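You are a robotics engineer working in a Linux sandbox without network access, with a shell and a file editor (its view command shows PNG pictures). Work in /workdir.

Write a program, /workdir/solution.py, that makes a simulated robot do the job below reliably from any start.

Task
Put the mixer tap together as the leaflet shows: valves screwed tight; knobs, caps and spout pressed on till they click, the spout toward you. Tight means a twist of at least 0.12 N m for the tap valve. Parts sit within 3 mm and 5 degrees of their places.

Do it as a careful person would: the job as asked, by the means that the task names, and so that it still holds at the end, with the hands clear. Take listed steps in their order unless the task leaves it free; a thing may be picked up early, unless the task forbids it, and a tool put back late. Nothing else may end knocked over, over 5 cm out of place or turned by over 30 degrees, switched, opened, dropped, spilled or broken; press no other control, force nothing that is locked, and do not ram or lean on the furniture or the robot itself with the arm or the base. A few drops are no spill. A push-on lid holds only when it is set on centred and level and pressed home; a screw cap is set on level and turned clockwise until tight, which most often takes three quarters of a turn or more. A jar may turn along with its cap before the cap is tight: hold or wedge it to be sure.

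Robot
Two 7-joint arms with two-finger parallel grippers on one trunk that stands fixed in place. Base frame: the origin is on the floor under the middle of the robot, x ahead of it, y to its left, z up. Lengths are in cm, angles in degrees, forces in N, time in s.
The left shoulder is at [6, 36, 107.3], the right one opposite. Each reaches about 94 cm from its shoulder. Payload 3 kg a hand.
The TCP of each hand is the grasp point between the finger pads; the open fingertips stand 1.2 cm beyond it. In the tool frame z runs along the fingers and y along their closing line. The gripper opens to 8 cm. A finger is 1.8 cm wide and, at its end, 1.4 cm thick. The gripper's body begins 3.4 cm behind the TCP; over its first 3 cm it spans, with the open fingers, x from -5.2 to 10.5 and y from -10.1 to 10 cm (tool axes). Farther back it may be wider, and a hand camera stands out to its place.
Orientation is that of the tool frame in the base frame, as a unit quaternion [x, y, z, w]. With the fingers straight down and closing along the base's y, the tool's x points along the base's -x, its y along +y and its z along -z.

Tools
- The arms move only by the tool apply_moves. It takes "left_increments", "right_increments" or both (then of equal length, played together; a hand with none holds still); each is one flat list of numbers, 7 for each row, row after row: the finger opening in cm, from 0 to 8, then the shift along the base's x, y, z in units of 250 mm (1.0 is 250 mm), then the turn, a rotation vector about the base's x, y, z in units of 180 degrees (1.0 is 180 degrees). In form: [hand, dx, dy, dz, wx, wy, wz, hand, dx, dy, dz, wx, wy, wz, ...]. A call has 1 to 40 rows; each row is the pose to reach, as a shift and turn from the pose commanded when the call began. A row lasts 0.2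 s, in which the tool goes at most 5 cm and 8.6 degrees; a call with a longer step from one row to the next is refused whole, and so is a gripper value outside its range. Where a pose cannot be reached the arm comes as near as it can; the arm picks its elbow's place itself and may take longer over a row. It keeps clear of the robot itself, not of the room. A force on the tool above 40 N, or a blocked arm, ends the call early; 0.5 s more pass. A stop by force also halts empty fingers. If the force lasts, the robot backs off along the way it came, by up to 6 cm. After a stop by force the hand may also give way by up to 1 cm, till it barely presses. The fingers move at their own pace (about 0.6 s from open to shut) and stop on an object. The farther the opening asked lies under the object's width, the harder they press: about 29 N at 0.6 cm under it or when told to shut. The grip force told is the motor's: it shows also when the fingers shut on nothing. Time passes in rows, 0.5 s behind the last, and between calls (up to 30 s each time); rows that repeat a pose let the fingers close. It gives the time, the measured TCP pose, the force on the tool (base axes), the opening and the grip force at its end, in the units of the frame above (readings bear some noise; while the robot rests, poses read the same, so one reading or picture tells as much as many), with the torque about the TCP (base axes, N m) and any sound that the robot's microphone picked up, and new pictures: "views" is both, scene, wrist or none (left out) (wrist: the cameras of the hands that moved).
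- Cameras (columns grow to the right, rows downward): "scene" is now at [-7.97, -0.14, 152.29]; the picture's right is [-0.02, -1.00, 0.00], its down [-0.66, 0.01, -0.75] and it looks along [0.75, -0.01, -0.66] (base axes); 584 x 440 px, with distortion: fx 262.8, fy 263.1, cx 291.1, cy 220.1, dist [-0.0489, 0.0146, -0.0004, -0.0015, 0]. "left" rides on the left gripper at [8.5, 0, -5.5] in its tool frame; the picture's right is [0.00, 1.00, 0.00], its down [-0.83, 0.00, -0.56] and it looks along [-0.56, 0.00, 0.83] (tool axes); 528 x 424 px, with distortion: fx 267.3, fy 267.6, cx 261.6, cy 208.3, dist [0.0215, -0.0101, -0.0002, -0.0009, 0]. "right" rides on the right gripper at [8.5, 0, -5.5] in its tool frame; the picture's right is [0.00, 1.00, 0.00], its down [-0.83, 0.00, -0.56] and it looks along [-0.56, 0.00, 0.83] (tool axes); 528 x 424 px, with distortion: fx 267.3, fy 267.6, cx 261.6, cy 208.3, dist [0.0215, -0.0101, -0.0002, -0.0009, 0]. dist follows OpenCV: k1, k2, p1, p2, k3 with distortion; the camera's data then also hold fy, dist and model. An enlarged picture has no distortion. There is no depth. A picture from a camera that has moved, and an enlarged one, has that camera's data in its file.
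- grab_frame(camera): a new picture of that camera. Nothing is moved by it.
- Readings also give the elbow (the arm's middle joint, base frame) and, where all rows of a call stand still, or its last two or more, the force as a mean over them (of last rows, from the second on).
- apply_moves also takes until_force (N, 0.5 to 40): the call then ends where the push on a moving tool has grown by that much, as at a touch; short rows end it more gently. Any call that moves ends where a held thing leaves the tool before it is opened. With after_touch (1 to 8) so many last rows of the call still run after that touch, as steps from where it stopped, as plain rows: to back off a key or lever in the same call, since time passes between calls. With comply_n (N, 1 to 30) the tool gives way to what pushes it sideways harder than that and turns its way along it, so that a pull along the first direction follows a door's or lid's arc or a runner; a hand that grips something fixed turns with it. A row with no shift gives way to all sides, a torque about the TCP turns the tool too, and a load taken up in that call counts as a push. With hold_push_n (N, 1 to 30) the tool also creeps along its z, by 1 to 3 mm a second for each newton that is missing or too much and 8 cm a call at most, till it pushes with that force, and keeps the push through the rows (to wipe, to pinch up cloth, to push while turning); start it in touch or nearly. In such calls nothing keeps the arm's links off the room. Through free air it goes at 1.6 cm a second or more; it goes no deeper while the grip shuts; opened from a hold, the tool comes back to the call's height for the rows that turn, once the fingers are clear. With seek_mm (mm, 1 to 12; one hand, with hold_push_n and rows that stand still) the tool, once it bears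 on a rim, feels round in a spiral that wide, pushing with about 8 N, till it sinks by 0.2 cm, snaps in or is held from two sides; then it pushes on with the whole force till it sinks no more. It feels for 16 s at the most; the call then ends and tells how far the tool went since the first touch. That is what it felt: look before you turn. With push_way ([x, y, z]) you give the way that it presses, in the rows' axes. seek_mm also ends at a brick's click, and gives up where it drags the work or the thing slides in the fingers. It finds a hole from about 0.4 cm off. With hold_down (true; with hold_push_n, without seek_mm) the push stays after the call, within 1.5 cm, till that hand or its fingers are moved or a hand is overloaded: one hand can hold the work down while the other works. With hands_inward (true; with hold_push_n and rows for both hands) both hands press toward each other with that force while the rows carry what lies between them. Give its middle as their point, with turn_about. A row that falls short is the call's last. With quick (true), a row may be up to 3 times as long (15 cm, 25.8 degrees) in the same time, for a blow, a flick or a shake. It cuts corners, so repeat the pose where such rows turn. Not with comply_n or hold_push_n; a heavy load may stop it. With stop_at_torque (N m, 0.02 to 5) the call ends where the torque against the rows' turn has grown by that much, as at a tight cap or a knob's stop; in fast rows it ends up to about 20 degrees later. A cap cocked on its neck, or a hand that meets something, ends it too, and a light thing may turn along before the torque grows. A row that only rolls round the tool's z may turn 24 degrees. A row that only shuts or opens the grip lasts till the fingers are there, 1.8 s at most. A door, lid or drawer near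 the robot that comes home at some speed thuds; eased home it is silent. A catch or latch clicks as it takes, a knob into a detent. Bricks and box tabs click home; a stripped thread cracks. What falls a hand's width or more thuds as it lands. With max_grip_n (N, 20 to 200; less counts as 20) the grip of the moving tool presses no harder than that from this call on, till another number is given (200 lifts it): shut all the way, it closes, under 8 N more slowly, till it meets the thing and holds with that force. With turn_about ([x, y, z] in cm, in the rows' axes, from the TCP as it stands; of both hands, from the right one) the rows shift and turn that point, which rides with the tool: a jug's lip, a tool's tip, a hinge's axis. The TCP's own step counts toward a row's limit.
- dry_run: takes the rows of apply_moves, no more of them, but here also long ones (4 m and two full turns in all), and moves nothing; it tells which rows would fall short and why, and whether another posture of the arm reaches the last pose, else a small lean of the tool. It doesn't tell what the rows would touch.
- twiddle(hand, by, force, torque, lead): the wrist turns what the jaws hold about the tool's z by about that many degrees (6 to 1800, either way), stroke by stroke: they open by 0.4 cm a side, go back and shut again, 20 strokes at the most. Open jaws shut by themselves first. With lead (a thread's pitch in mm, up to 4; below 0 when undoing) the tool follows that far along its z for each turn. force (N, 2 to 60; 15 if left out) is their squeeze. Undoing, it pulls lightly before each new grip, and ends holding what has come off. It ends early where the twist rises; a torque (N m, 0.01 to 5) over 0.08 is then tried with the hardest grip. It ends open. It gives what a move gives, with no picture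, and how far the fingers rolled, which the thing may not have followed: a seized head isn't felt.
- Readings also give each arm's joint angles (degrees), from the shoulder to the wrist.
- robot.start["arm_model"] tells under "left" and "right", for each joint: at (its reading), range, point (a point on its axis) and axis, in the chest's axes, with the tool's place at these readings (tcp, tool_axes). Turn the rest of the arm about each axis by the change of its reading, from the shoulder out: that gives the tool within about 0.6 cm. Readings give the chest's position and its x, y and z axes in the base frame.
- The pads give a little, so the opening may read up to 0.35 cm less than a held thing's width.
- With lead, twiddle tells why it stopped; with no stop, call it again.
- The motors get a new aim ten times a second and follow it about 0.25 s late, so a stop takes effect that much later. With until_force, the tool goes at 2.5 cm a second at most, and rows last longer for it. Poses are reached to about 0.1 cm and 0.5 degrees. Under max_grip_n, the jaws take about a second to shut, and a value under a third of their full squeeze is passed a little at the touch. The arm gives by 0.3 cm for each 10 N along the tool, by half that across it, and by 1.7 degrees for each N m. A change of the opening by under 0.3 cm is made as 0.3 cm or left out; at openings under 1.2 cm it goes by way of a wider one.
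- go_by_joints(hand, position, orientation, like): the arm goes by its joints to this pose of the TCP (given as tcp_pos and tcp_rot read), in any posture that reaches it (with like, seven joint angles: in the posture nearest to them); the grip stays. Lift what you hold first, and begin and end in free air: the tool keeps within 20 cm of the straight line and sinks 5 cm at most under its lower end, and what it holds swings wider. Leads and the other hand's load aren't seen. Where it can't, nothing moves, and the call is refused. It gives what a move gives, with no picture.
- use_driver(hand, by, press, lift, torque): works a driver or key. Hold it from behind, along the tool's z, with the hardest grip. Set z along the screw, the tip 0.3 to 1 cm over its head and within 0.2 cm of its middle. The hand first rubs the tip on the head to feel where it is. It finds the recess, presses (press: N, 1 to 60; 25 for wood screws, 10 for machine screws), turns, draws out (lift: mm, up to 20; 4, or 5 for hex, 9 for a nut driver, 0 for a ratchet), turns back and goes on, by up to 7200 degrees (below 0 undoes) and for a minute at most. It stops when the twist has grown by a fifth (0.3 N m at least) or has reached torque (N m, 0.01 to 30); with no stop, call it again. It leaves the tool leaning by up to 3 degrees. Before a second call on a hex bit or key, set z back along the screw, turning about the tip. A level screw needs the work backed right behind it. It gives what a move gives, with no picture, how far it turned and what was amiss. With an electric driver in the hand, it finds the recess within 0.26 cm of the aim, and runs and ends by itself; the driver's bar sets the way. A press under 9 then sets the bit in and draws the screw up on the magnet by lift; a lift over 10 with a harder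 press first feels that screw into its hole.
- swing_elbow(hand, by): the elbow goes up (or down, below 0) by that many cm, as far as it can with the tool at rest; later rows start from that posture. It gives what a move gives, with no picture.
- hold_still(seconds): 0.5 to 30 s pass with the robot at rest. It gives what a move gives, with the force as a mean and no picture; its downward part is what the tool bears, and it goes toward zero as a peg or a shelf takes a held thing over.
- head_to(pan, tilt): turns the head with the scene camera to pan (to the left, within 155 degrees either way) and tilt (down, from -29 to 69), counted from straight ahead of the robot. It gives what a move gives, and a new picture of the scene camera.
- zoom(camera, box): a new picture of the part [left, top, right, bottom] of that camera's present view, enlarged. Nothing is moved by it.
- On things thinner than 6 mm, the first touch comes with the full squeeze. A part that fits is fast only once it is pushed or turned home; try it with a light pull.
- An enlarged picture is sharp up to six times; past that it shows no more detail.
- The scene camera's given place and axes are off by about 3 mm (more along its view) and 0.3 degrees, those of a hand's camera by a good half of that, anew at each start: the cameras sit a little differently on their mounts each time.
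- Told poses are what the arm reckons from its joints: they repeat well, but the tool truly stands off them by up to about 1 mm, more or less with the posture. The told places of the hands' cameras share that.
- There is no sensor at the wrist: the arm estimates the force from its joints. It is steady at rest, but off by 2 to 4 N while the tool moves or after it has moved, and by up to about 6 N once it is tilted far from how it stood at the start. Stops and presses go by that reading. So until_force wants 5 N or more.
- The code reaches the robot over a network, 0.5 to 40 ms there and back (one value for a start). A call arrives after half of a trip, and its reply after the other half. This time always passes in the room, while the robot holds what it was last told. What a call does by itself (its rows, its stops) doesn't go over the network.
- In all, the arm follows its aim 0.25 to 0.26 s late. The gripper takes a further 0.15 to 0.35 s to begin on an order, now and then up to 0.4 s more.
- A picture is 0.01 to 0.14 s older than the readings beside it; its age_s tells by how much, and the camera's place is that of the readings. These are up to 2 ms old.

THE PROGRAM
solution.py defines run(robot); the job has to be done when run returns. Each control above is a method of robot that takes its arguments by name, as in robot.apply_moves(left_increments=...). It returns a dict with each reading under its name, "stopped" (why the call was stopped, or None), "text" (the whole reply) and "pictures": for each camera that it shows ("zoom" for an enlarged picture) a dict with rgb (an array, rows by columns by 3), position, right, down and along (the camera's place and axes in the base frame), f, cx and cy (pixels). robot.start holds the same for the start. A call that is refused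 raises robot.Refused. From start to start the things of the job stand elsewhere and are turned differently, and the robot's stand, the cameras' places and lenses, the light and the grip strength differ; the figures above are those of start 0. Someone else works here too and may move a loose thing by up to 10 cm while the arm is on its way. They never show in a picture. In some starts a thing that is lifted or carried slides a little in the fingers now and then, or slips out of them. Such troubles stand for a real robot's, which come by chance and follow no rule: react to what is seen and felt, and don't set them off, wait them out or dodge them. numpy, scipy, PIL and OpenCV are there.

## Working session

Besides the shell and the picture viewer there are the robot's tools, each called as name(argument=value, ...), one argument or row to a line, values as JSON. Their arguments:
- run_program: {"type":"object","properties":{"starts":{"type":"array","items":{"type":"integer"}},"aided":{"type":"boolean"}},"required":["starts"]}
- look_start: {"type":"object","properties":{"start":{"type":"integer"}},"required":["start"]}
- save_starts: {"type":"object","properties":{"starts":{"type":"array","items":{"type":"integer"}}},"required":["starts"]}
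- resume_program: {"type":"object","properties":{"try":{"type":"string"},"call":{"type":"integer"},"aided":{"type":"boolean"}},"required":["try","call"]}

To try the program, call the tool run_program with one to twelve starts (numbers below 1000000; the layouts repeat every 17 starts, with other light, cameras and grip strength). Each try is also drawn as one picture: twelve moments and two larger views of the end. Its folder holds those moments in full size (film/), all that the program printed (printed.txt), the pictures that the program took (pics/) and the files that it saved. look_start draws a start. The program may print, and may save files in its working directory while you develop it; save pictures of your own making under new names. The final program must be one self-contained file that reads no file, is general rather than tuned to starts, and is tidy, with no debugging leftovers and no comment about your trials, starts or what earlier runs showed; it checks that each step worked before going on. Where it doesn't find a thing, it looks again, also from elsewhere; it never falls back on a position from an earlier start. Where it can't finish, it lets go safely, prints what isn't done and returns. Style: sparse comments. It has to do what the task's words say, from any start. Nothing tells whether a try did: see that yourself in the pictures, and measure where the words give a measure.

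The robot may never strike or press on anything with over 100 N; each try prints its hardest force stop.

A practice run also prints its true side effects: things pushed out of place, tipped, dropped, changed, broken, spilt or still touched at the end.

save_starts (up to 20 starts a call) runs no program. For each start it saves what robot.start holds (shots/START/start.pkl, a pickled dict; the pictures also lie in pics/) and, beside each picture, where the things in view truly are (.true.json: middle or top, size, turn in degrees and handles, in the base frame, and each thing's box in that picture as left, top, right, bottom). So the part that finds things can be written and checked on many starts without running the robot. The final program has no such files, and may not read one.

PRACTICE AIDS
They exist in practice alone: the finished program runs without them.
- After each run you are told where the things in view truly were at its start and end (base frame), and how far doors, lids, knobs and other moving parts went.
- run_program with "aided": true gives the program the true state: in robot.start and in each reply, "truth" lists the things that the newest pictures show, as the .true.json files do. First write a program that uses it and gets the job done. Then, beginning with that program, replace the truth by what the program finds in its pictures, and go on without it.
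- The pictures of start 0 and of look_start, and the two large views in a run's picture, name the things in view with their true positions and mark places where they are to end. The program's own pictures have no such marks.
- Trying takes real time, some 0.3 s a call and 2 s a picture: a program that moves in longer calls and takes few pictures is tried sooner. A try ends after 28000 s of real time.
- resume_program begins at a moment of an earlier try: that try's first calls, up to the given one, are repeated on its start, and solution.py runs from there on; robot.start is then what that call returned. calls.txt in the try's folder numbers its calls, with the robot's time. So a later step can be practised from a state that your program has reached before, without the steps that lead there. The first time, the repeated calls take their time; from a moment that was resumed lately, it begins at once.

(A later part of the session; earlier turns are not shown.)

```bash
cd /workdir && cat src/60_bench.py src/85_fitter.py
```

```text
# ---------------------------------------------------------------- the bench

# A part's post, and its foot's height over the post's shoulder: clear of all, the lowest and the highest at
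# which it is let go, and in the end.
Step = namedtuple("Step", "kind post clear low high home")

STEPS = [Step(INSERT, 0, 0.3, -0.6, -0.1, -4.0), Step(COLLAR, 0, 0.3, -4.0, -2.4, -4.2),
         *(Step(JUMPER, side, 0.3, -1.0, -0.3, -1.2) for side in (1, -1)),
         *(Step(SEAL, side, 1.7, 0.33, 0.6, 0) for side in (1, -1)), Step(RING, 0, 0.3, 0.1, 0.6, 0),
         *(Step(VALVE, side, 1.7, -0.1, 0.35, -0.3) for side in (1, -1)),
         *(Step(SHROUD, side, 4.2, -1.65, -0.8, -1.75) for side in (1, -1)),
         *(Step(KNOB, side, 4.2, 2.6, 3.05, 2.65) for side in (1, -1)),
         Step(RED_CAP, 1, 5.75, 5.25, 5.58, 5.2), Step(BLUE_CAP, -1, 5.75, 5.25, 5.58, 5.2),
         Step(SPOUT, 0, 0.4, -1.65, -1.2, -1.72)]


def slab(length, width, top, corner=0.0):
    pts = grid(length, width, 0, step=0.25)
    beyond = np.maximum(np.abs(pts[:, :2]) - [length - corner, width - corner], 0)
    return pts[np.linalg.norm(beyond, axis=1) <= corner + 0.01] + top * Z


POSTS = {1: SIDE_POST, 0: CENTRE_POST, -1: SIDE_POST}
TAP_SKIN = np.vstack([slab(4.75, 11.5, BOARD), slab(2.5, 10.25, BODY, 2.5)])
RACK_SKIN = np.vstack([slab(11, 4.5, RACK) - 7.6 * X, slab(7, 0.5, RIDGE) - 10 * X, slab(2.25, 2.25, SOCKET, 2.25)])


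class Thing:
    """A part, which is held, fitted by a step, or else loose. Its pose is None while it isn't known."""

    def __init__(self, kind):
        self.kind = kind
        self.pose = self.held = self.step = None
        self.rough = self.sighted = False
        self.misses, self.blocked, self.made_room = 0, [], []

    @property
    def loose(self):
        return self.held is None and self.step is None

    @property
    def middle(self):
        return self.pose.apply(self.kind.middle)

    def blocks(self, tool):
        """How often the hand has failed to get down to the thing in much this pose."""
        return sum(norm(tool.p - b.p) < 2 and min(norm(tool.r - b.r), norm(tool.r - b.r @ turn(Z, 180))) < 0.6
                   for b in self.blocked)


class Bench:
    """What is known to stand on the table."""

    def __init__(self, tap):
        self.tap, self.table = tap, tap.p[2]
        self.things = [Thing(kind) for kind in KIT]
        self.rack = None
        self.clutter = Relief(self.table)
        self.spots, self.places = (tap.apply(grid(23, 45, 0, step=step)) for step in (0.39, 2))

    def post(self, side):
        return self.tap @ Pose(seat(side))

    def goal(self, step, height):
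        """A part's pose on its post; the spout's outlet points to the side of the dots."""
        return self.post(step.post) @ Pose(height * Z, turn(Z, 180))

    def standing(self, without=None):
        return [t for t in self.things if t is not without and t.held is None and t.pose is not None]

    def missing(self):
        return [t for t in self.things if t.loose and t.pose is None]

    def stack(self, side):
        return [t for t in self.things if t.step and t.step.post == side]

    def points(self, without=None, post=None):
        pts = [self.tap.apply(TAP_SKIN)] + [self.post(s).apply(POSTS[s].skin()) for s in POSTS if s != post]
        pts += [t.pose.apply(t.kind.skin) for t in self.standing(without) if t not in self.stack(post)]
        return np.vstack(pts + ([self.rack.apply(RACK_SKIN)] if self.rack else []))

    def relief(self, without=None, post=None):
        """What a hand has to keep clear of. A missing spout may stand in a rack that was moved, or in its post."""
        relief = Relief(self.table)
        relief.heights[:] = self.clutter.heights
        relief.add(self.points(without, post))
        if self.rack and self.things[-1] in self.missing():
            relief.add(self.rack.apply(slab(20, 20, SOCKET_FLOOR + 2 * SPOUT.middle[2], 20)))
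            if all(t.step for t in self.things[:-1]):
                relief.add(self.post(0).apply(slab(10.5, 10.5, 2 * SPOUT.middle[2] - 1.5, 10.5)))
        return relief

    def screens(self, point, without=None):
        """The things that may hide what lies at the point."""
        near = [t for t in self.standing(without) if norm((t.middle - point)[:2]) < 12]
        return [(self.tap, TAP)] + [(t.pose, t.kind.shape) for t in near]

    def release_height(self, step, grip):
        """How low the part can be brought before the hand meets what is on the post."""
        shoulder = self.post(step.post).p[2]
        rims = np.vstack([POSTS[step.post].profile] +
                         [t.kind.shape.profile + [0, t.pose.p[2] - shoulder] for t in self.stack(step.post)])
        pts = grip.pose.apply(Gripper(1.3 if step.kind.soft else grip.width).skin())
        over = np.linalg.norm(pts[:, None, :2], axis=2) < rims[:, 0] + 0.15
        margin = np.where(np.arange(len(pts)) < len(pts) - len(PALM_SKIN), 0.06, 0.4)
        return max(step.low, ((rims[:, 1] - (pts[:, 2] - margin)[:, None])[over]).max(initial=-99))

    def levels(self):
        """Spots on the table, and on the tops that a falling part may come to rest on."""
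        board = grid(4.3, 11, 0, step=0.39)
        tops = [board[np.abs(board[:, 0]) > 2.7] + BOARD * Z, grid(2, 9, 0, step=0.39) + BODY * Z]
        rack = [self.rack.apply(grid(11, 4.3, 0, step=0.39) + [-7.6, 0, RACK])] if self.rack else []
        return [self.spots] + [self.tap.apply(top) for top in tops] + rack

    def sightings(self, view, fallen):
        """Places at which the view may show missing things, as (merit, kind, pose), the best first."""
        view.screens.append((self.tap, TAP))
        kinds = dict.fromkeys(t.kind for t in self.missing())
        found = [(merit, kind, pose) for kind in kinds for merit, pose in find_parts(view, kind, self.levels(), fallen)]
        return sorted(found, key=lambda f: -f[0])

    def claimant(self, kind, pose):
        """The missing thing that a part at this pose would be, unless another is known to be there."""
        for thing in self.standing():
            apart = 3.4 if thing.kind.colour == kind.colour == "grey" and SPOUT not in (kind, thing.kind) else 1.4
            if norm(thing.middle - pose.apply(kind.middle)) < apart:
                return None
        return next((t for t in self.missing() if t.kind is kind), None)

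    def align_rack(self):
        """The spout stands at one end of the rack and points away from the rings."""
        spout = self.things[-1]
        if spout.loose and spout.pose and upright(spout.pose) and spout.pose.p[2] < self.table + 2:
            rings = [t.pose.p for t in self.standing() if t.kind.shape is O_RING and t.loose
                     and t.pose.p[2] > self.table + 1.8 and norm((t.pose.p - spout.pose.p)[:2]) < 17]
            way = spout.pose.p - np.mean(rings, 0) if rings else spout.pose.r[:, 0]
            self.rack = Pose([*spout.pose.p[:2], self.table], turn(Z, bearing(way)))
            if angle(spout.pose.r[:, 0], self.rack.r[:, 0]) > 20:
                spout.pose = self.rack @ Pose(SOCKET_FLOOR * Z, turn(Y, 2))
            for ring in [t for t in self.things if t.kind.shape is O_RING and self.on_rack(t)]:
                ring.pose = Pose(ring.pose.p, swing(Z, ring.pose.axis) @ self.rack.r)

    def on_rack(self, thing):
        if not (self.rack and thing.loose and thing.pose):
            return False
        x, y, z = self.rack.local(thing.pose.p)
        if thing.kind is SPOUT:
            return abs(x) < 4 and abs(y) < 2 and z > 1 and upright(thing.pose)
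        return thing.kind.shape is O_RING and -19 < x < 0 and abs(y) < 2 and z > 1.9 and thing.pose.axis[2] > 0.99

    def over_ridge(self, thing, tool):
        """Whether jaws that close on a racked ring reach over the ridge that it lies on."""
        return (thing.kind.shape is O_RING and self.on_rack(thing)
                and abs(tool.r[:, 1] @ self.rack.r[:, 0]) > (0.12 if thing.kind.soft else 0.6))

    def shift_rack(self, shift):
        for thing in [t for t in self.things if self.on_rack(t)]:
            thing.pose += shift
        self.rack += shift

    def on_table(self, pts):
        return np.all(np.abs(self.tap.local(pts)[:, :2]) < [20, 35])

    def free_spots(self, without, count):
        """Bare places on the table between the robot and the tap, where a part may be set down."""
        relief = self.relief(without)
        spots = self.tap.apply(grid(15, 30, 0, step=1.5))
        gaps = relief.gap(spots[:, None] + np.vstack([circle(2), circle(4, 20)]) + 0.1 * Z)
        cost = np.maximum(np.hypot(spots[:, 0], np.abs(spots[:, 1]) + 36), 70) + 8 * (3 - gaps) + 50 * (gaps < 0)
        chosen = []
        for spot in spots[np.argsort(cost)][np.sort(cost) < 110]:
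            if len(chosen) < count and all(norm(spot - other) > 7 for other in chosen):
                chosen.append(spot)
        return chosen
# ---------------------------------------------------------------- work at the tap

class Fitter(Handler):
    """Puts parts on their posts, makes them fast and checks them."""

    def mark(self, hand, step, screens):
        """The middle of the step's post at its shoulder, as this hand's camera finds it."""
        post = self.bench.post(step.post)
        tall = [t for t in self.bench.stack(step.post) if t.kind in (VALVE, SHROUD, KNOB)]
        shape, pose = (tall[-1].kind.shape, tall[-1].pose) if tall else (POSTS[step.post], post)
        view = hand.look(pose.apply(shape.top * Z), 2.8)
        view.screens += screens + [(t.pose, t.kind.shape) for t in self.bench.stack(step.post) if t.pose is not pose]
        _, found = search([view], shape, [pose], grid(0.3, 0.3, 0, step=0.03), 0.03)
        support, found = refine([view], shape, found, [1, 1, 0.03, 0, 0, 0])
        note("mark", support, found.p - pose.p, pics=drawn([view], shape, found))
        return np.array([*(found if support > 0.25 else pose).p[:2], post.p[2]])

    def lower(self, hand, step, tool, facing):
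        """Brings the held part down on its post, and gives the post's middle."""
        thing = hand.load
        planned = tool @ thing.held
        self.go(hand, tool + (self.bench.post(step.post).p[2] + step.clear + 2.2 - planned.p[2]) * Z)
        for aside in (0, 0, 0.12, -0.12):
            pose = self.study(hand)
            if angle(pose.axis, Z) > 12:
                raise Trouble(f"the {thing.kind.name} has turned in the hand")
            foot = self.mark(hand, step, [(pose, thing.kind.shape)])
            rot = facing @ thing.held.r.T if thing.kind is SPOUT else swing(pose.axis, Z) @ hand.pose.r
            level = Pose(foot - rot @ thing.held.p + aside * unit(np.cross(rot[:, 1], Z)), rot)
            depth = self.bench.release_height(step, Grip(thing.kind, thing.held.inverse()))
            hand.mind_forearm(level + depth * Z, self.bench.relief())
            hand.line(level + (step.clear + 0.6) * Z, step=2)
            for jammed in (False, False, True):
                if jammed and not thing.kind.soft:
                    hand.seek()
                else:
                    reply = hand.descend(level + depth * Z, 8, 0.4)
                self.check_load(hand)
                note("in", brief(reply), hand.pose.p - level.p, depth, hand.reading("wrist_force"), tru(hand, thing.kind, hand.pose @ thing.held))
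                if hand.pose.p[2] - level.p[2] < max(depth + 0.2, step.high + 0.4 * thing.kind.soft):
                    return foot
            hand.line(level + (step.clear + 2.2) * Z, step=2)
        raise Trouble(f"the {thing.kind.name} doesn't go on")

    def fit(self, step, way):
        hand, thing, kind = way.hand, way.hand.load, step.kind
        hand.clicked = False
        foot = self.lower(hand, step, way.tool, self.bench.goal(step, 0).r)
        if kind in (KNOB, SPOUT) and not hand.press() and not self.holds_fast(hand):
            hand.line(hand.pose + 3 * Z, step=1)
            raise Trouble(f"the {kind.name} didn't click")
        self.let_go(hand)
        self.secure(hand, thing, step, foot)

    def secure(self, hand, thing, step, foot):
        """Makes a part on its post fast, and checks that it sits right."""
        kind, thing.step = thing.kind, step
        for _ in range(3):
            fast = True
            if kind is VALVE:
                fast = self.screw(hand, foot)
            elif kind in CAPS:
                fast = hand.clicked or self.push_home(hand, foot + (step.home + kind.shape.top) * Z)
            hand.line(hand.pose + 7 * Z, step=2.5)
            if not (self.inspect(hand, thing, step, foot) or self.inspect_from_above(hand, thing, step, foot)):
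                self.lose(thing, "isn't on its post")
            note("seated", True, self.seated(thing, step, foot), fast)
            if fast and self.seated(thing, step, foot):
                return
            if kind.shape is O_RING:
                hand = self.nudge(thing, step, foot)
            elif kind not in CAPS:
                break
        if kind is VALVE and fast:
            self.unscrew(hand, thing, foot)
        if not (kind in (KNOB, SPOUT, *CAPS) and fast):
            thing.step = None
            raise Trouble(f"the {kind.name} doesn't sit right")

    def look_on_post(self, thing, step):
        """A part that slipped over its post may have landed on it."""
        foot = self.bench.post(step.post).p
        hand = self.lookout(foot + step.home * Z, 24)
        if not (hand and self.inspect(hand, thing, step, foot)):
            thing.pose = None
        elif thing.kind not in (VALVE, KNOB, SPOUT, *CAPS):
            self.secure(hand, thing, step, foot)

    def holds_fast(self, hand):
        """Tries the held part with a light pull."""
        start = hand.pose
        hand.line(start + 0.9 * Z, step=0.2, until_force=8)
        fast = hand.reading("wrist_force")[2] < -5 and hand.pose.p[2] < start.p[2] + 0.8
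        note("pull", fast, hand.pose.p - start.p, hand.reading("wrist_force"))
        return fast

    def inspect(self, hand, thing, step, foot):
        """Measures a part on its post; tells whether it shows there."""
        kind = thing.kind
        pose = Pose(foot + step.home * Z, self.bench.goal(step, 0).r)
        view = hand.look(pose.apply(kind.middle), max(kind.size + 0.6, 3.6))
        knobs = [t for t in self.bench.stack(step.post) if t is not thing and t.kind is KNOB]
        view.screens += [(t.pose, t.kind.shape) for t in knobs]
        if step.home < 1 and kind is not SHROUD:
            view.screens.append((Pose(foot), POSTS[step.post]))
        if kind is INSERT:
            _, high = search([view], kind.shape, [pose + 4 * Z], grid(0.1, 0.1, 1.0, step=0.05), 0.03)
            top = high.apply(circle(0.6) + kind.shape.top * Z)
            stuck = view.painted("green", top) > 0.9 and high.p[2] > foot[2] - 0.6
            thing.pose = high if stuck else pose
            note("green", view.painted("green", foot + LIP * Z + circle(0.5)), stuck, tru(hand, kind, thing.pose), pics=[(view,)])
            return stuck or view.painted("green", foot + LIP * Z + circle(0.5)) > 0.2
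        if kind is SPOUT:
            support, thing.pose = fit_standing_spout([view], pose.p, 0.1)
            note("after", kind.name, support, 0.0, thing.pose.p - foot, thing.pose.r[:, 0], tru(hand, kind, thing.pose), pics=drawn([view], kind.shape, thing.pose))
            return support > 0.25
        if kind.shape is O_RING:
            poses = [pose] + [Pose(pose.p + off * heading(a) + 0.1 * Z, turn(heading(a + 90), 28 * off))
                              for off in (0.25, 0.5, 0.75) for a in range(0, 360, 20)]
            shifts, slack = grid(0.18, 0.18, 0.09, step=0.045), [0.3, 0.3, 0.1, 4, 4, 0]
        else:
            poses = [pose @ Pose(0 * Z, turn(Z, a)) for a in (range(0, 60, 10) if kind is VALVE else (0,))]
            shifts, slack = grid(0.09, 0.09, 0.6, step=0.045) + 0.3 * Z, [0.05, 0.05, 0.5, 4, 4, 10]
        _, pose = search([view], kind.shape, poses, shifts, 0.03)
        support, thing.pose = refine([view], kind.shape, pose, slack)
        tint = view.painted(kind.colour, thing.pose.apply(kind.patch(thing.pose)))
        note("after", kind.name, support, tint, thing.pose.p - foot, thing.pose.axis, tru(hand, kind, thing.pose), pics=drawn([view], kind.shape, thing.pose))
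        return support > 0.22 and (kind.colour in ("grey", "white", "brass") or tint > 0.3)

    def inspect_from_above(self, hand, thing, step, foot):
        return self.lookout(foot + step.home * Z, 24, [hand]) and self.inspect(hand, thing, step, foot)

    def seated(self, thing, step, foot):
        miss = thing.pose.p - foot - step.home * Z
        return miss[2] < 0.2 and norm(miss[:2]) < 0.22 and angle(thing.pose.axis, Z) < 4

    def nudge(self, thing, step, foot):
        """Centres a ring that rides on the post's lip; gives the hand that did it."""
        offset = thing.pose.p - foot + 0.3 * thing.pose.axis
        way = Planner(self.bench, self.hands, step, thing).astride(foot + 0.08 * Z, offset)
        note("nudge", offset, way.cost)
        if way.cost > HOPELESS:
            raise Trouble(f"the {thing.kind.name} can't be centred")
        hand = way.hand
        self.park(self.other(hand))
        hand.grip = ASTRIDE
        self.go(hand, way.tool + 5 * Z)
        hand.line(way.tool, step=1, until_force=8)
        hand.ease(3.0)
        hand.jaws(4.3)
        return hand

    def push_home(self, hand, top):
        """Presses on the top of a part with the shut fingertips; tells whether it clicked."""
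        rot = hand.pose.r
        tips = TIPS @ rot.T
        edge = tips.mean(0) if np.ptp(tips[:, 2]) < 0.1 else 0.3 * tips.mean(0) + 0.7 * tips[tips[:, 2].argmin()]
        touch = Pose(top - [*edge[:2], tips[:, 2].min()], rot)
        hand.line(Pose([*hand.pose.p[:2], touch.p[2] + 1.2], rot), step=1.5)
        hand.jaws(0)
        hand.line(touch + 1.2 * Z)
        hand.descend(touch + -0.2 * Z, 8, 0.4)
        hand.press()
        hand.grip = 4.0
        return hand.clicked

    def twiddle(self, hand, foot, by, **options):
        """Takes the valve by its hexagon, with the wrist in the middle of its range, and turns it."""
        hand.jaws(3.5)
        hand.line(Pose([*foot[:2], max(hand.pose.p[2], foot[2] + 3.4)], swing(hand.pose.axis, -Z) @ hand.pose.r))
        wanted = (hand.arm.low[6] + hand.arm.high[6]) / 2 + 30 * np.sign(by)
        roll = (wanted - hand.joints[6]) * (hand.arm.forward(hand.joints[None])[3][0, 6] @ hand.pose.axis)
        hand.play([hand.pose @ Pose(0 * Z, turn(Z, a)) for a in np.linspace(0, roll, 2 + int(abs(roll) / 15))])
        hand.descend(Pose(foot + 2.65 * Z, hand.pose.r), 8, 1)
        q0 = hand.joints
        reply = hand.call("twiddle", hand=hand.name, by=by, lead=1.5 * float(np.sign(by)), **options)
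        hand.grip = min(hand.opening, 8.0)
        note("twiddle", brief(reply), hand.pose.p - foot, hand.opening, q0.round(), hand.joints.round())
        return reply["text"]

    def screw(self, hand, foot):
        """Tells whether the valve came tight."""
        return any("rose to the torque" in self.twiddle(hand, foot, 1400, force=15, torque=0.2) for _ in range(2))

    def unscrew(self, hand, thing, foot):
        self.twiddle(hand, foot, -1300, force=25)
        hand.jaws(3.5)
        hand.line(hand.pose + 7 * Z, step=2.5)
        self.inspect(hand, thing, thing.step, foot)
```

```bash
cd /workdir && cat src/27_find.py src/25_parts.py src/00_head.py src/05_dev.py; cat x11.py; cat mkfinal.py
```

```text
# ---------------------------------------------------------------- finding things

def circle(radius, count=12):
    return radius * np.array([heading(a) for a in np.arange(count) * 360 / count])


def find_tap(view):
    """The tap's pose from the brass mouths of its side posts and the dots beside them, or None."""
    mask = cv2.morphologyEx(view.paint("brass").astype(np.uint8), cv2.MORPH_CLOSE, np.ones((7, 7), np.uint8))
    _, _, stats, _ = cv2.connectedComponentsWithStats(mask)
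    stats = stats[1:][np.argsort(-stats[1:, 4])[:20]]
    mouths = view.on_level(stats[:, :2] + stats[:, 2:4] / 2, view.pos[2] - 1) - view.pos
    best = 0.3, None
    for (left, wide), (right, _) in itertools.permutations(zip(mouths, stats[:, 2]), 2):
        drop = 2 * SPREAD / max(norm(left - right), 1e-6)
        pose = Pose(view.pos + drop * (left + right) / 2 - (SIDE + LIP) * Z, turn(Z, bearing(left - right) - 90))
        if not 45 < pose.p[2] < 105 or not 1.2 < wide / view.scale(view.pos + drop * left) < 3.2:
            continue
        marks = [view.painted(colour, pose.apply(dot(side) + grid(1, 1, 0, step=0.25)))
                 for colour, side in (("red", 1), ("blue", -1))]
        if max(marks) > 0.08:
            sight = unit(pose.p - view.pos)
            poses = [pose @ Pose(0 * Z, turn(Z, a)) + d * sight for a in (-1.5, 0, 1.5) for d in (-2, 0, 2)]
            _, pose = search([view], TAP, poses, grid(0.5, 0.5, 0, step=0.1), 0.1)
            best = max(best, refine([view], TAP, pose, [3, 3, 3, 0, 0, 3], reaches=(4, 3, 2)), key=lambda b: b[0])
    return best[1]


def colour_fit(view, colour, pts, shifts=np.zeros((1, 3))):
    """For each shift, a bonus for the colour being on the points and not around them."""
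    inside = view.painted(colour, shifts[:, None] + pts[:45])
    if colour in ("grey", "white"):
        return 0.1 * (inside - 0.7)
    middle = pts.mean(0)
    across = frame(view.pos - middle)[:, :2]
    cells = grid(3.2, 3.2, step=0.4)
    gap = np.linalg.norm(cells[:, None] - (pts - middle) @ across, axis=2).min(1)
    halo = middle + cells[(gap > 0.45) & (gap < 1.3)] @ across.T
    return 0.6 * (inside - 0.7) - 1.5 * view.painted(colour, shifts[:, None] + halo)


def scan(view, shape, colour, patch, rests, spots):
    """Fitted (merit, pose) of a shape that rests over one of the spots, the best first."""
    least = 0.3 if colour in ("grey", "white") else 0.45
    spots = spots[view.inside(view.project(spots), 5)]
    spots = spots[view.painted(colour, spots[:, None] + np.vstack([r.apply(patch[:12]) for r in rests[::4]])) > 0.15]
    spots = spots[view.painted("wood", spots[:, None] + circle(shape.radius + 1)) > 0.3]
    spots = spots[~view.blocked(spots + rests[0].apply(patch.mean(0)))]
    found = []
    for rest in rests:
        near = spots[view.painted(colour, spots[:, None] + rest.apply(patch[:45])) > least]
        blocks = np.unique(near[:, :2] // 3, axis=0, return_inverse=True)[1].ravel()
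        for block in set(blocks):
            here = near[blocks == block]
            pose = rest + here.mean(0)
            shifts = (here[:, None] - here.mean(0) + grid(0.13, 0.13, 0, step=0.13)).reshape(-1, 3)
            bonus = colour_fit(view, colour, pose.apply(patch), shifts)
            found.append(search([view], shape, [pose], shifts, 0.09, bonus))
    fitted = []
    for merit, pose in sorted(found, key=lambda f: -f[0]):
        if merit > 0.17 and len(fitted) < 6 and all(norm(pose.p - p.p) > 2.5 for _, p in fitted):
            if shown_share(view, shape, pose) > 0.5:
                support, pose = settle([view], shape, pose, 0.2, (3, 2, 2))
                merit = support * shown_share(view, shape, pose) + colour_fit(view, colour, pose.apply(patch))[0]
                fitted.append((merit, pose))
    return sorted(fitted, key=lambda f: -f[0])


def shown_share(view, shape, pose):
    """One if the view shows most of the shape's edges, less if it doesn't."""
    whole = len(shape.edges(pose.local(view.pos), 0.4)[0])
    return min(1.0, len(outline(view, shape, pose, 0.4)[0]) / (0.8 * whole + 1e-9))


def settle(views, shape, pose, span, reaches=(6, 4, 3, 2), lift=0.05):
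    """Fits a shape that rests on something level and lies within span of the pose."""
    rolls = range(0, 60, 12) if isinstance(shape, Nut) else (0,)
    turns = (0,) if angle(pose.axis, Z) % 177 < 3 and not isinstance(shape, SwanNeck) else (-6, 0, 6)
    poses = [about(pose, pose.apply(shape.middle), turn(Z, a) @ turn(pose.axis, roll)) for a in turns for roll in rolls]
    step = max(0.04, span / 22)
    _, pose = search(views, shape, poses, grid(span, span, 0, step=step), step)
    return refine(views, shape, pose, [1, 1, lift, 0, 0, 8], reaches=reaches)


def turned(rest, step=12):
    """A resting pose in all the headings that look different."""
    return [Pose(0 * Z, turn(Z, a)) @ rest for a in (range(0, 360, step) if abs(rest.axis[2]) < 0.99 else (0,))]


def fit_standing_spout(views, foot, span):
    poses = [Pose(foot, turn(Z, a) @ turn(Y, 2)) for a in range(0, 360, 5)]
    _, pose = search(views, SPOUT.shape, poses, grid(span, span, 0, step=0.1), 0.15)
    return refine(views, SPOUT.shape, pose, [0.2, 0.2, 0.05, 2, 2, 8])


def find_racked_spout(view, spots):
    stands = scan(view, SPOUT_STAND, "grey", circle(1.2, 12) + 4.7 * Z, [Pose(0 * Z)], spots)[:3]
    return [fit_standing_spout([view], stand.p + SOCKET_FLOOR * Z, 0.1) for _, stand in stands]


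def brass_share(view, point):
    """For each pixel, how much of a spigot-sized patch around it is brass."""
    return cv2.GaussianBlur(view.paint("brass"), (0, 0), 0.5 * view.scale(point))


def find_spigots(view, spots):
    """Rough poses of a fallen spout, with their middles where a brass end shows."""
    shares, found = sample(brass_share(view, spots.mean(0)), view.project(spots + 1.5 * Z)), []
    while len(found) < 4 and shares.max(initial=0) > 0.25:
        spot = spots[shares.argmax()]
        found.append((0.2 + shares.max() / 5, SPOUT.rests[0] + spot))
        shares[np.linalg.norm(spots - spot, axis=1) < 4] = 0
    return found


def find_parts(view, kind, levels, fallen=False):
    """Where the picture shows a kind of part, as (merit, pose). levels: spots on the table, then on higher tops."""
    if kind is SPOUT:
        return find_racked_spout(view, levels[0]) + (find_spigots(view, levels[0]) if fallen else [])
    tries = list(itertools.product(kind.rests, levels)) if fallen else []
    if kind.shape is O_RING:
        tries.append((Pose(RIDGE * Z), levels[0]))
    elif not fallen:
        tries.append((kind.usual_rest, levels[0]))
    found = [f for rest, spots in tries for f in scan(view, kind.shape, kind.colour, kind.patch(rest), turned(rest), spots)]
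    return sorted(found, key=lambda f: -f[0])


def locate_fallen_spout(views, near, table):
    """The support and pose of a spout whose brass end is near a point: first that end, then its leg, then its arch."""
    cells = grid(7, 7, 5.5, step=0.3) + [*near[:2], table + 6.4]
    votes = sum(sample(brass_share(view, near), view.project(cells)) for view in views)
    votes -= (cells[:, 2] - table) / 100
    end, fits = cells[votes.argmax()], [(0.0, Pose(near))]
    axes = [a for a in spread(unit(grid(5.5, 5.5, 5.5, step=1)), 500) if 0.3 < (end + 9 * a)[2] - table < 11]
    legs = [search(views, SPOUT_LEG, [Pose(end - a, frame(a))], grid(0.4, 0.4, 0.4, step=0.2), 0.2, spacing=0.5)
            for a in axes]
    for _, leg in sorted(legs, key=lambda leg: -leg[0])[:5]:
        _, leg = refine(views, SPOUT_LEG, leg, [1, 1, 1, 10, 10, 10], reaches=(12, 8, 6, 4, 3))
        poses = [leg @ Pose(0 * Z, turn(Z, a)) for a in range(0, 360, 6)]
        poses = [pose for pose in poses if pose.apply(SPOUT.shape.spine[0])[:, 2].min() > table - 0.5]
        if poses:
            _, pose = search(views, SPOUT.shape, poses, np.zeros((1, 3)), 0.25, spacing=0.5)
            fits.append(refine(views, SPOUT.shape, pose, [1, 1, 1, 10, 10, 10], reaches=(12, 8, 6, 4, 3, 2)))
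    support, pose = max(fits, key=lambda fit: fit[0])
    return support * min(1.3, 2 * votes.max()), pose


def locate(views, kind, rough, levels):
    """The support and pose of a part near a rough pose, whether it stands, lies or leans."""
    shape, middle = kind.shape, rough.apply(kind.middle)
    if kind is SPOUT and upright(rough):
        return fit_standing_spout(views, rough.p, 0.8)
    if kind is SPOUT:
        return locate_fallen_spout(views, middle, levels[0][0, 2])

    def judged(support, pose, trust=1.0):
        tint = np.mean([view.painted(kind.colour, pose.apply(kind.patch(pose))) for view in views])
        return trust * support * np.mean([shown_share(v, shape, pose) for v in views]) * min(1, tint / 0.4), pose

    near = [spots[np.linalg.norm((spots - middle)[:, :2], axis=1) < 2.2] for spots in levels]
    poses = [rough] + [pose for view in views for _, pose in find_parts(view, kind, near, True)[:4]]
    fits = [judged(*settle(views, shape, pose, 0.6)) for pose in poses]
    support, rough = max(fits, key=lambda fit: fit[0])
    if support < 0.5:
        middle, shifts = rough.apply(kind.middle), grid(1.2, 1.2, 0.8, step=0.2) + 0.5 * Z
        axes = spread(unit(grid(3.5, 3.5, 3.5, step=1)), 130)
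        poses = [Pose(middle - rot @ kind.middle, rot) for rot in map(frame, axes)]
        coarse = sorted((search(views, shape, [p], shifts, 0.15, spacing=0.5) for p in poses), key=lambda f: -f[0])
        fits += [judged(*refine(views, shape, pose, [1, 1, 1, 15, 15, 15], reaches=(16, 12, 8, 6, 4, 3, 2)), 0.85)
                 for _, pose in coarse[:8]]
    support, pose = max(fits, key=lambda fit: fit[0])
    if kind.two_ended and pose.axis[2] < -0.5:
        pose = pose @ Pose(shape.top * Z, turn(Y, 180))
    return support, pose
# ---------------------------------------------------------------- the kit
# Heights count from a part's foot, and on the tap and the rack from the table.

BOARD, BODY, SIDE, CENTRE, LIP = 3.0, 5.6, 7.42, 9.84, 0.3
SPREAD, DOTS = 7.6, 3.7
RACK, RIDGE, SOCKET, SOCKET_FLOOR = 1.4, 2.2, 3.3, 1.2


def post(radius, height):
    return Solid((0, -height), (radius, -height, 0), (radius, -0.09), (radius - 0.09, 0), (1.1, 0),
                 (1.1, LIP), (1.045, LIP), (0.96, 0.14), (0.96, -1.3, 0), (0, -1.3))


def seat(side):
    """The middle of a post's shoulder in the tap's axes: x to the back, y to the red side."""
    return np.array([0, side * SPREAD, SIDE if side else CENTRE])


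def dot(side):
    return np.array([-DOTS, side * SPREAD, BOARD])


SIDE_POST, CENTRE_POST = post(1.6, SIDE - BODY), post(1.5, CENTRE - BODY)
DOT = Solid((0, 0), (0.65, 0, 0), (0.65, 0.02), (0, 0.02))
TAP = Group((seat(0), CENTRE_POST), *((seat(s), SIDE_POST) for s in (1, -1)), *((dot(s), DOT) for s in (1, -1)),
            (0 * Z, Blocks([((-4.7, -11.4, 0), (4.7, 11.4, BOARD - 0.02)), ((-2.4, -9, 0), (2.4, 9, BODY - 0.1))])))
SPOUT_SOCKET = Solid((0, RACK - SOCKET_FLOOR), (2.2, RACK - SOCKET_FLOOR), (2.2, SOCKET - SOCKET_FLOOR),
                     (0, SOCKET - SOCKET_FLOOR))
SPOUT_LEG = Solid((0, 0), (0.7, 0, 0), (0.9, 0.25), (0.9, 2.1, 0), (1.5, 2.1), (1.5, 3.28), (0.95, 3.75),
                  (0.89, 3.76, 0), (0.89, 10, 0), (0, 10))
SPOUT_STAND = Solid((0, RACK), (2.2, RACK), (2.2, SOCKET), (1.5, SOCKET), (1.5, 4.48), (0.95, 4.95), (0.89, 4.96, 0),
                    (0.89, 11, 0), (0, 11))


def spread(pts, count):
    """So many of the points, each as far as can be from those before it."""
    chosen, gap = [], np.linalg.norm(pts - pts.mean(0), axis=1)
    for _ in range(count):
        chosen.append(pts[np.argmax(gap)])
        gap = np.minimum(gap, np.linalg.norm(pts - chosen[-1], axis=1))
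    return np.array(chosen)


class Kind:
    """A sort of part. tips: the fingertips' height on it in a grip from above; holds: the pads' from the side."""

    def __init__(self, name, colour, tips, holds, shape):
        self.name, self.colour, self.tips, self.holds, self.shape = name, colour, tips, holds, shape
        self.skin = shape.skin()
        self.soft = colour == "black"
        self.middle = shape.middle
        self.size = np.linalg.norm(self.skin - self.middle, axis=1).max()

    def patch(self, rest):
        """Points that show the part's colour; chrome mirrors the table except where it faces up."""
        height = self.skin @ rest.r[2]
        if self.colour == "grey":
            return spread(self.skin[height > height.max() - (1.3 if self is SPOUT else 0.45)], 130)
        return spread(self.skin[self.skin[:, 2] > (0.45 if self is JUMPER else 0.15)], 130)

    def laid(self, rot):
        """The pose in this orientation with the middle over the origin and the lowest point on the table."""
        return Pose([*-(rot @ self.middle)[:2], -(self.skin @ rot[2]).min()], rot)

    def rests(self):
        """The poses in which it can lie on a table, the most upright first."""
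        if self is SPOUT:
            return [self.laid(turn(Y, 93) @ turn(Z, a)) for a in (90, -90)]
        hull = cv2.approxPolyDP(cv2.convexHull(self.shape.section().astype(np.float32)), 0.03, True)[:, 0].astype(float)
        weight = np.array([0, np.average(self.skin[:, 2], weights=np.hypot(*self.skin[:, :2].T))])
        poses = []
        for a, b in zip(hull, np.roll(hull, -1, 0)):
            along = unit(b - a)
            up = unit(weight - a - along * ((weight - a) @ along))
            if norm(b - a) > 0.55 and 0 < (weight - a) @ along < norm(b - a) and up[0] < 1e-3:
                rot = turn(Y, angle(np.array([up[0], 0, up[1]]), Z))
                poses.append(Pose([-(rot @ self.middle)[0], 0, -a @ up], rot))
        return sorted((p for p in poses if not self.two_ended or p.axis[2] > -0.5), key=lambda p: -p.axis[2])

    @property
    def two_ended(self):
        return self is INSERT or self.shape is O_RING

    def rest_near(self, tilt):
        return min(self.rests, key=lambda rest: abs(angle(rest.axis, Z) - tilt))

    @property
    def usual_rest(self):
        return self.rest_near(108 if self is VALVE else 0)


O_RING = Solid((1.15, 0.1), (1.24, 0), (1.41, 0), (1.51, 0.1), (1.51, 0.3), (1.41, 0.4), (1.24, 0.4), (1.15, 0.3))
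BUTTON = Solid((0, 0), (0.89, 0, 0), (0.97, 0.09), (0.97, 0.68, 0), (1.3, 0.68), (1.3, 1.29), (1.1, 1.5), (0, 1.5))

INSERT = Kind("flow insert", "green", 0.8, (1.5, 1.8), Solid(
    (0, 0), (0.79, 0), (0.88, 0.09), (0.88, 1.51), (0.79, 1.6), (0, 1.6)))
COLLAR = Kind("spout collar", "grey", 0.2, (0.2,), Solid(
    (1.56, 0, 0), (2.3, 0), (2.3, 0.7), (2.0, 1.3), (1.56, 1.3)))
JUMPER = Kind("washer jumper", "brass", 1.6, (0.1,), Solid(
    (0, 0), (0.79, 0, 0), (0.855, 0.065), (0.855, 0.4), (0.855, 0.65), (0.3, 0.65, 0), (0.3, 2.83), (0.23, 2.9),
    (0, 2.9)))
SEAL = Kind("valve seal", "black", 0.03, (), O_RING)
RING = Kind("spout ring", "white", 0.03, (), O_RING)
VALVE = Kind("tap valve", "brass", 3.1, (2.08,), Nut(
    2.2, 1.06, 2.3, (0, 1.5), (0.37, 1.5, 0), (0.37, 0.2), (0.55, 0), (0.82, 0), (0.92, 0.1, 0), (0.92, 0.85),
    (1.5, 0.85), (1.5, 1.06), (0.7, 1.06, 0), (0.7, 2.3), (0.7, 2.88, 0), (0.63, 2.95), (0.4, 2.95, 0),
    (0.4, 4.4), (0.3, 4.5), (0, 4.5)))
SHROUD = Kind("valve shroud", "grey", 2.0, (0.7, 1.4), Solid(
    (1.9, 0, 0), (2.1, 0), (1.985, 3.85), (1.795, 4.2), (0.765, 4.2), (0.765, 4.1, 0), (1.8, 4.0, 0)))
KNOB = Kind("tap knob", "grey", 0.9, (0.4, 1.0), Solid(
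    (0, 1.2), (0.43, 1.2, 0), (0.43, 0.15), (0.58, 0), (2.0, 0), (2.22, 0.35, 0), (2.22, 2.65, 0), (2.0, 3.1),
    (1.135, 3.1), (1.03, 3.0), (1.03, 2.5, 0), (0, 2.5)))
RED_CAP = Kind("red index cap", "red", 0.72, (0.6,), BUTTON)
BLUE_CAP = Kind("blue index cap", "blue", 0.72, (0.6,), BUTTON)
SPOUT = Kind("swan-neck spout", "grey", 12.5, (5.5,), SwanNeck(
    0.89, 10.0, 4.5, 7.7, (0, 0), (0.7, 0, 0), (0.9, 0.25), (0.9, 2.1, 0), (1.5, 2.1), (1.5, 3.28), (0.95, 3.75),
    (0, 3.75)))
CAPS = RED_CAP, BLUE_CAP
KIT = [INSERT, COLLAR, JUMPER, JUMPER, SEAL, SEAL, RING, VALVE, VALVE,
       SHROUD, SHROUD, KNOB, KNOB, RED_CAP, BLUE_CAP, SPOUT]
"""Assembles the mixer tap as its leaflet shows. Lengths in cm, angles in degrees."""
import contextlib
import functools
import itertools
import re
from collections import namedtuple

import cv2
import numpy as np
from scipy.spatial.transform import Rotation

X, Y, Z = np.eye(3)


def unit(v):
    return v / np.maximum(np.linalg.norm(v, axis=-1, keepdims=True), 1e-12)


def norm(v):
    return float(np.linalg.norm(v))


def turn(axis, degrees):
    return cv2.Rodrigues(np.asarray(axis, float) * np.radians(degrees))[0]


def heading(degrees):
    return np.array([np.cos(np.radians(degrees)), np.sin(np.radians(degrees)), 0.0])


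def bearing(v):
    return float(np.degrees(np.arctan2(v[1], v[0])))


def wrap(degrees):
    return (degrees + 180) % 360 - 180


def angle(a, b):
    return float(np.degrees(np.arccos(np.clip(unit(a) @ unit(b), -1, 1))))


def rotvec(matrix):
    return Rotation.from_matrix(matrix).as_rotvec(degrees=True)


def from_rotvec(degrees):
    return turn(degrees, 1)
import time as _time
np.set_printoptions(precision=3, suppress=True, linewidth=200)
_N = [0]
def note(*a, pics=()):
    _N[0] += 1
    with open('notes.txt', 'a') as f: print(_N[0], *[round(float(x), 3) if isinstance(x, (float, np.floating)) else x for x in a], file=f)
    ims = []
    for v, *sets in pics:
        im = np.ascontiguousarray(v.rgb.clip(0, 255).astype(np.uint8))
        for pts, col in zip(sets, ((0, 255, 255), (255, 0, 255), (0, 255, 0))):
            for u in v.project(pts):
                if abs(u).max() < 5000: cv2.circle(im, (int(u[0] * 8), int(u[1] * 8)), 4, col, -1, cv2.LINE_AA, 3)
        ims.append(cv2.copyMakeBorder(im[:900], 0, max(0, 425 - im.shape[0]), 0, 0, 0))
    if ims:
        cv2.imwrite(f"n{_N[0]:03d}_{str(a[0]).replace(' ', '_')}.jpg", np.hstack(ims)[..., ::-1], [1, 88])
def drawn(views, shape, pose):
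    return [(v, pose.apply(outline(v, shape, pose, 0.12)[0])) for v in views]
def brief(r):
    return [l[:170] for l in r['text'].split('\n') if not any(l.startswith(k) for k in ('left_','right_','chest','head','time_s','truth','left joints','right joints'))]
def tru(hand, kind, near):
    T = [t for t in hand.readings.get('truth') or [] if t['name'] == kind.name]
    if not T: return ''
    t = min(T, key=lambda t: norm(t['centre'] - near.p)); return f"TRUE d{(t['centre'] - near.apply(kind.middle if kind is not SPOUT else [4.35, 0, 7.8])).round(2)} tilt {t['tilt']}"
_T0 = _time.time()
import resource as _res
def hand_time(job): return f"q={[int(h.reading('joint angles')[2]) for h in job.hands]} mb={_res.getrusage(0).ru_maxrss//1024} t={job.hands[0].readings['time_s']:.0f} real={_time.time() - _T0:.0f} cpu={_time.process_time():.0f}"
# stress: simulated slips
import os
_RNG = np.random.default_rng(int.from_bytes(os.urandom(4), 'little'))
_QUOTA, _follow = {}, Hand.follow
_P = 0.4
def _slipping(self, sweep, goal):
    t = self.load
    if t is not None and t not in _QUOTA: _QUOTA[t] = 2 if t.kind is SPOUT else int(_RNG.random() < _P)
    if t is not None and _QUOTA[t] > 0 and _RNG.random() < 0.8:
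        rows = rows_through([self.pose, self.pose, *sweep, goal, goal], self.stride + 0.3)
        k = int(min(_RNG.choice([3, 5, 8, 3, 22, 10, 16, 28, 3, 5, 9, 3, 5, 15, 11, 5, 3, 3, 6, 10, 5, 6, 5, 6]), len(rows) - 1)) - 2
        k = max(k, 0)
        _QUOTA[t] -= 1
        if k > 6: self.play(rows[:k - 6]); rows = rows[k - 6:]; k = 6
        start, wide = self.pose, max(self.opening, 2.2 * t.kind.soft) + 1.2
        rows = (rows + rows[-1:] * 4)[:k + 4]
        self.move([[0 if i < k else wide, *((p.p - start.p) / 25), *(rotvec(p.r @ start.r.T) / 180)] for i, p in enumerate(rows)])
        self.jaws(wide); self.jaws(0); self.dropped = True
        note("DROP", t.kind.name, k, (self.pose @ t.held).p, self.opening)
        raise Trouble("dropped")
    return _follow(self, sweep, goal)
Hand.follow = _slipping
"""Builds final.py from src without the dev notes."""
import ast, glob, re, builtins, sys
text = "\n\n\n".join(open(f).read().strip("\n") for f in sorted(glob.glob("src/*.py")) if "05_dev" not in f) + "\n"
def is_note(n): return isinstance(n, ast.Expr) and isinstance(n.value, ast.Call) and getattr(n.value.func, "id", "") == "note"
drop = set()
for n in ast.walk(ast.parse(text)):
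    if is_note(n) or isinstance(n, ast.If) and all(is_note(b) for b in n.body) and not n.orelse:
        drop |= set(range(n.lineno, n.end_lineno + 1))
lines = [l for i, l in enumerate(text.split("\n"), 1) if i not in drop]
text = "\n".join(lines)
for old, new in [("        q0 = hand.joints\n", ""), ("        i = hand.pose.inverse()\n", ""),
                 ("reply = self.line(self.pose, hold=2", "self.line(self.pose, hold=2"),
                 ("reply = self.line(self.pose, hold=11", "self.line(self.pose, hold=11"),
                 ("reply = hand.descend(level", "hand.descend(level")]:
    if text.count(old) != 1: print("!! pattern", repr(old), text.count(old))
    text = text.replace(old, new)
open("final.py", "w").write(text)
tree = ast.parse(text)
# checks
names = [n for n in ast.walk(tree) if isinstance(n, ast.Name)]
loaded = {n.id for n in names if isinstance(n.ctx, ast.Load)}
attrs = {n.attr for n in ast.walk(tree) if isinstance(n, ast.Attribute) and isinstance(n.ctx, ast.Load)}
stored = {n.id for n in names if not isinstance(n.ctx, ast.Load)} | {n.name for n in ast.walk(tree) if isinstance(n, (ast.FunctionDef, ast.ClassDef))}
stored |= {a.arg for n in ast.walk(tree) if isinstance(n, ast.arguments) for a in n.args + n.kwonlyargs + [x for x in (n.vararg, n.kwarg) if x]}
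stored |= {(a.asname or a.name).split(".")[0] for n in ast.walk(tree) if isinstance(n, (ast.Import, ast.ImportFrom)) for a in n.names}
stored |= {n.name for n in ast.walk(tree) if isinstance(n, ast.ExceptHandler) and n.name}
print("undefined:", sorted(loaded - stored - set(dir(builtins))))
print("never used:", sorted(s for s in stored - loaded - attrs if not s.startswith("_")))
print("attrs never read:", sorted({n.attr for n in ast.walk(tree) if isinstance(n, ast.Attribute) and isinstance(n.ctx, ast.Store)} - attrs))
for f in ast.walk(tree):
    if isinstance(f, ast.FunctionDef):
        ns = [n for n in ast.walk(f) if isinstance(n, ast.Name)]
        un = ({n.id for n in ns if isinstance(n.ctx, ast.Store)} | {a.arg for a in f.args.args}) - {n.id for n in ns if isinstance(n.ctx, ast.Load)} - {"_", "self"}
        if un: print("unused in", f.name, un)
L = text.split("\n")
print("long:", [(i + 1, len(l)) for i, l in enumerate(L) if len(l) > 120])
print(len(L), "lines;", "suspicious:", [l for l in L if re.search(r"truth|start \d|note\(|open\(|pickle", l)])
```

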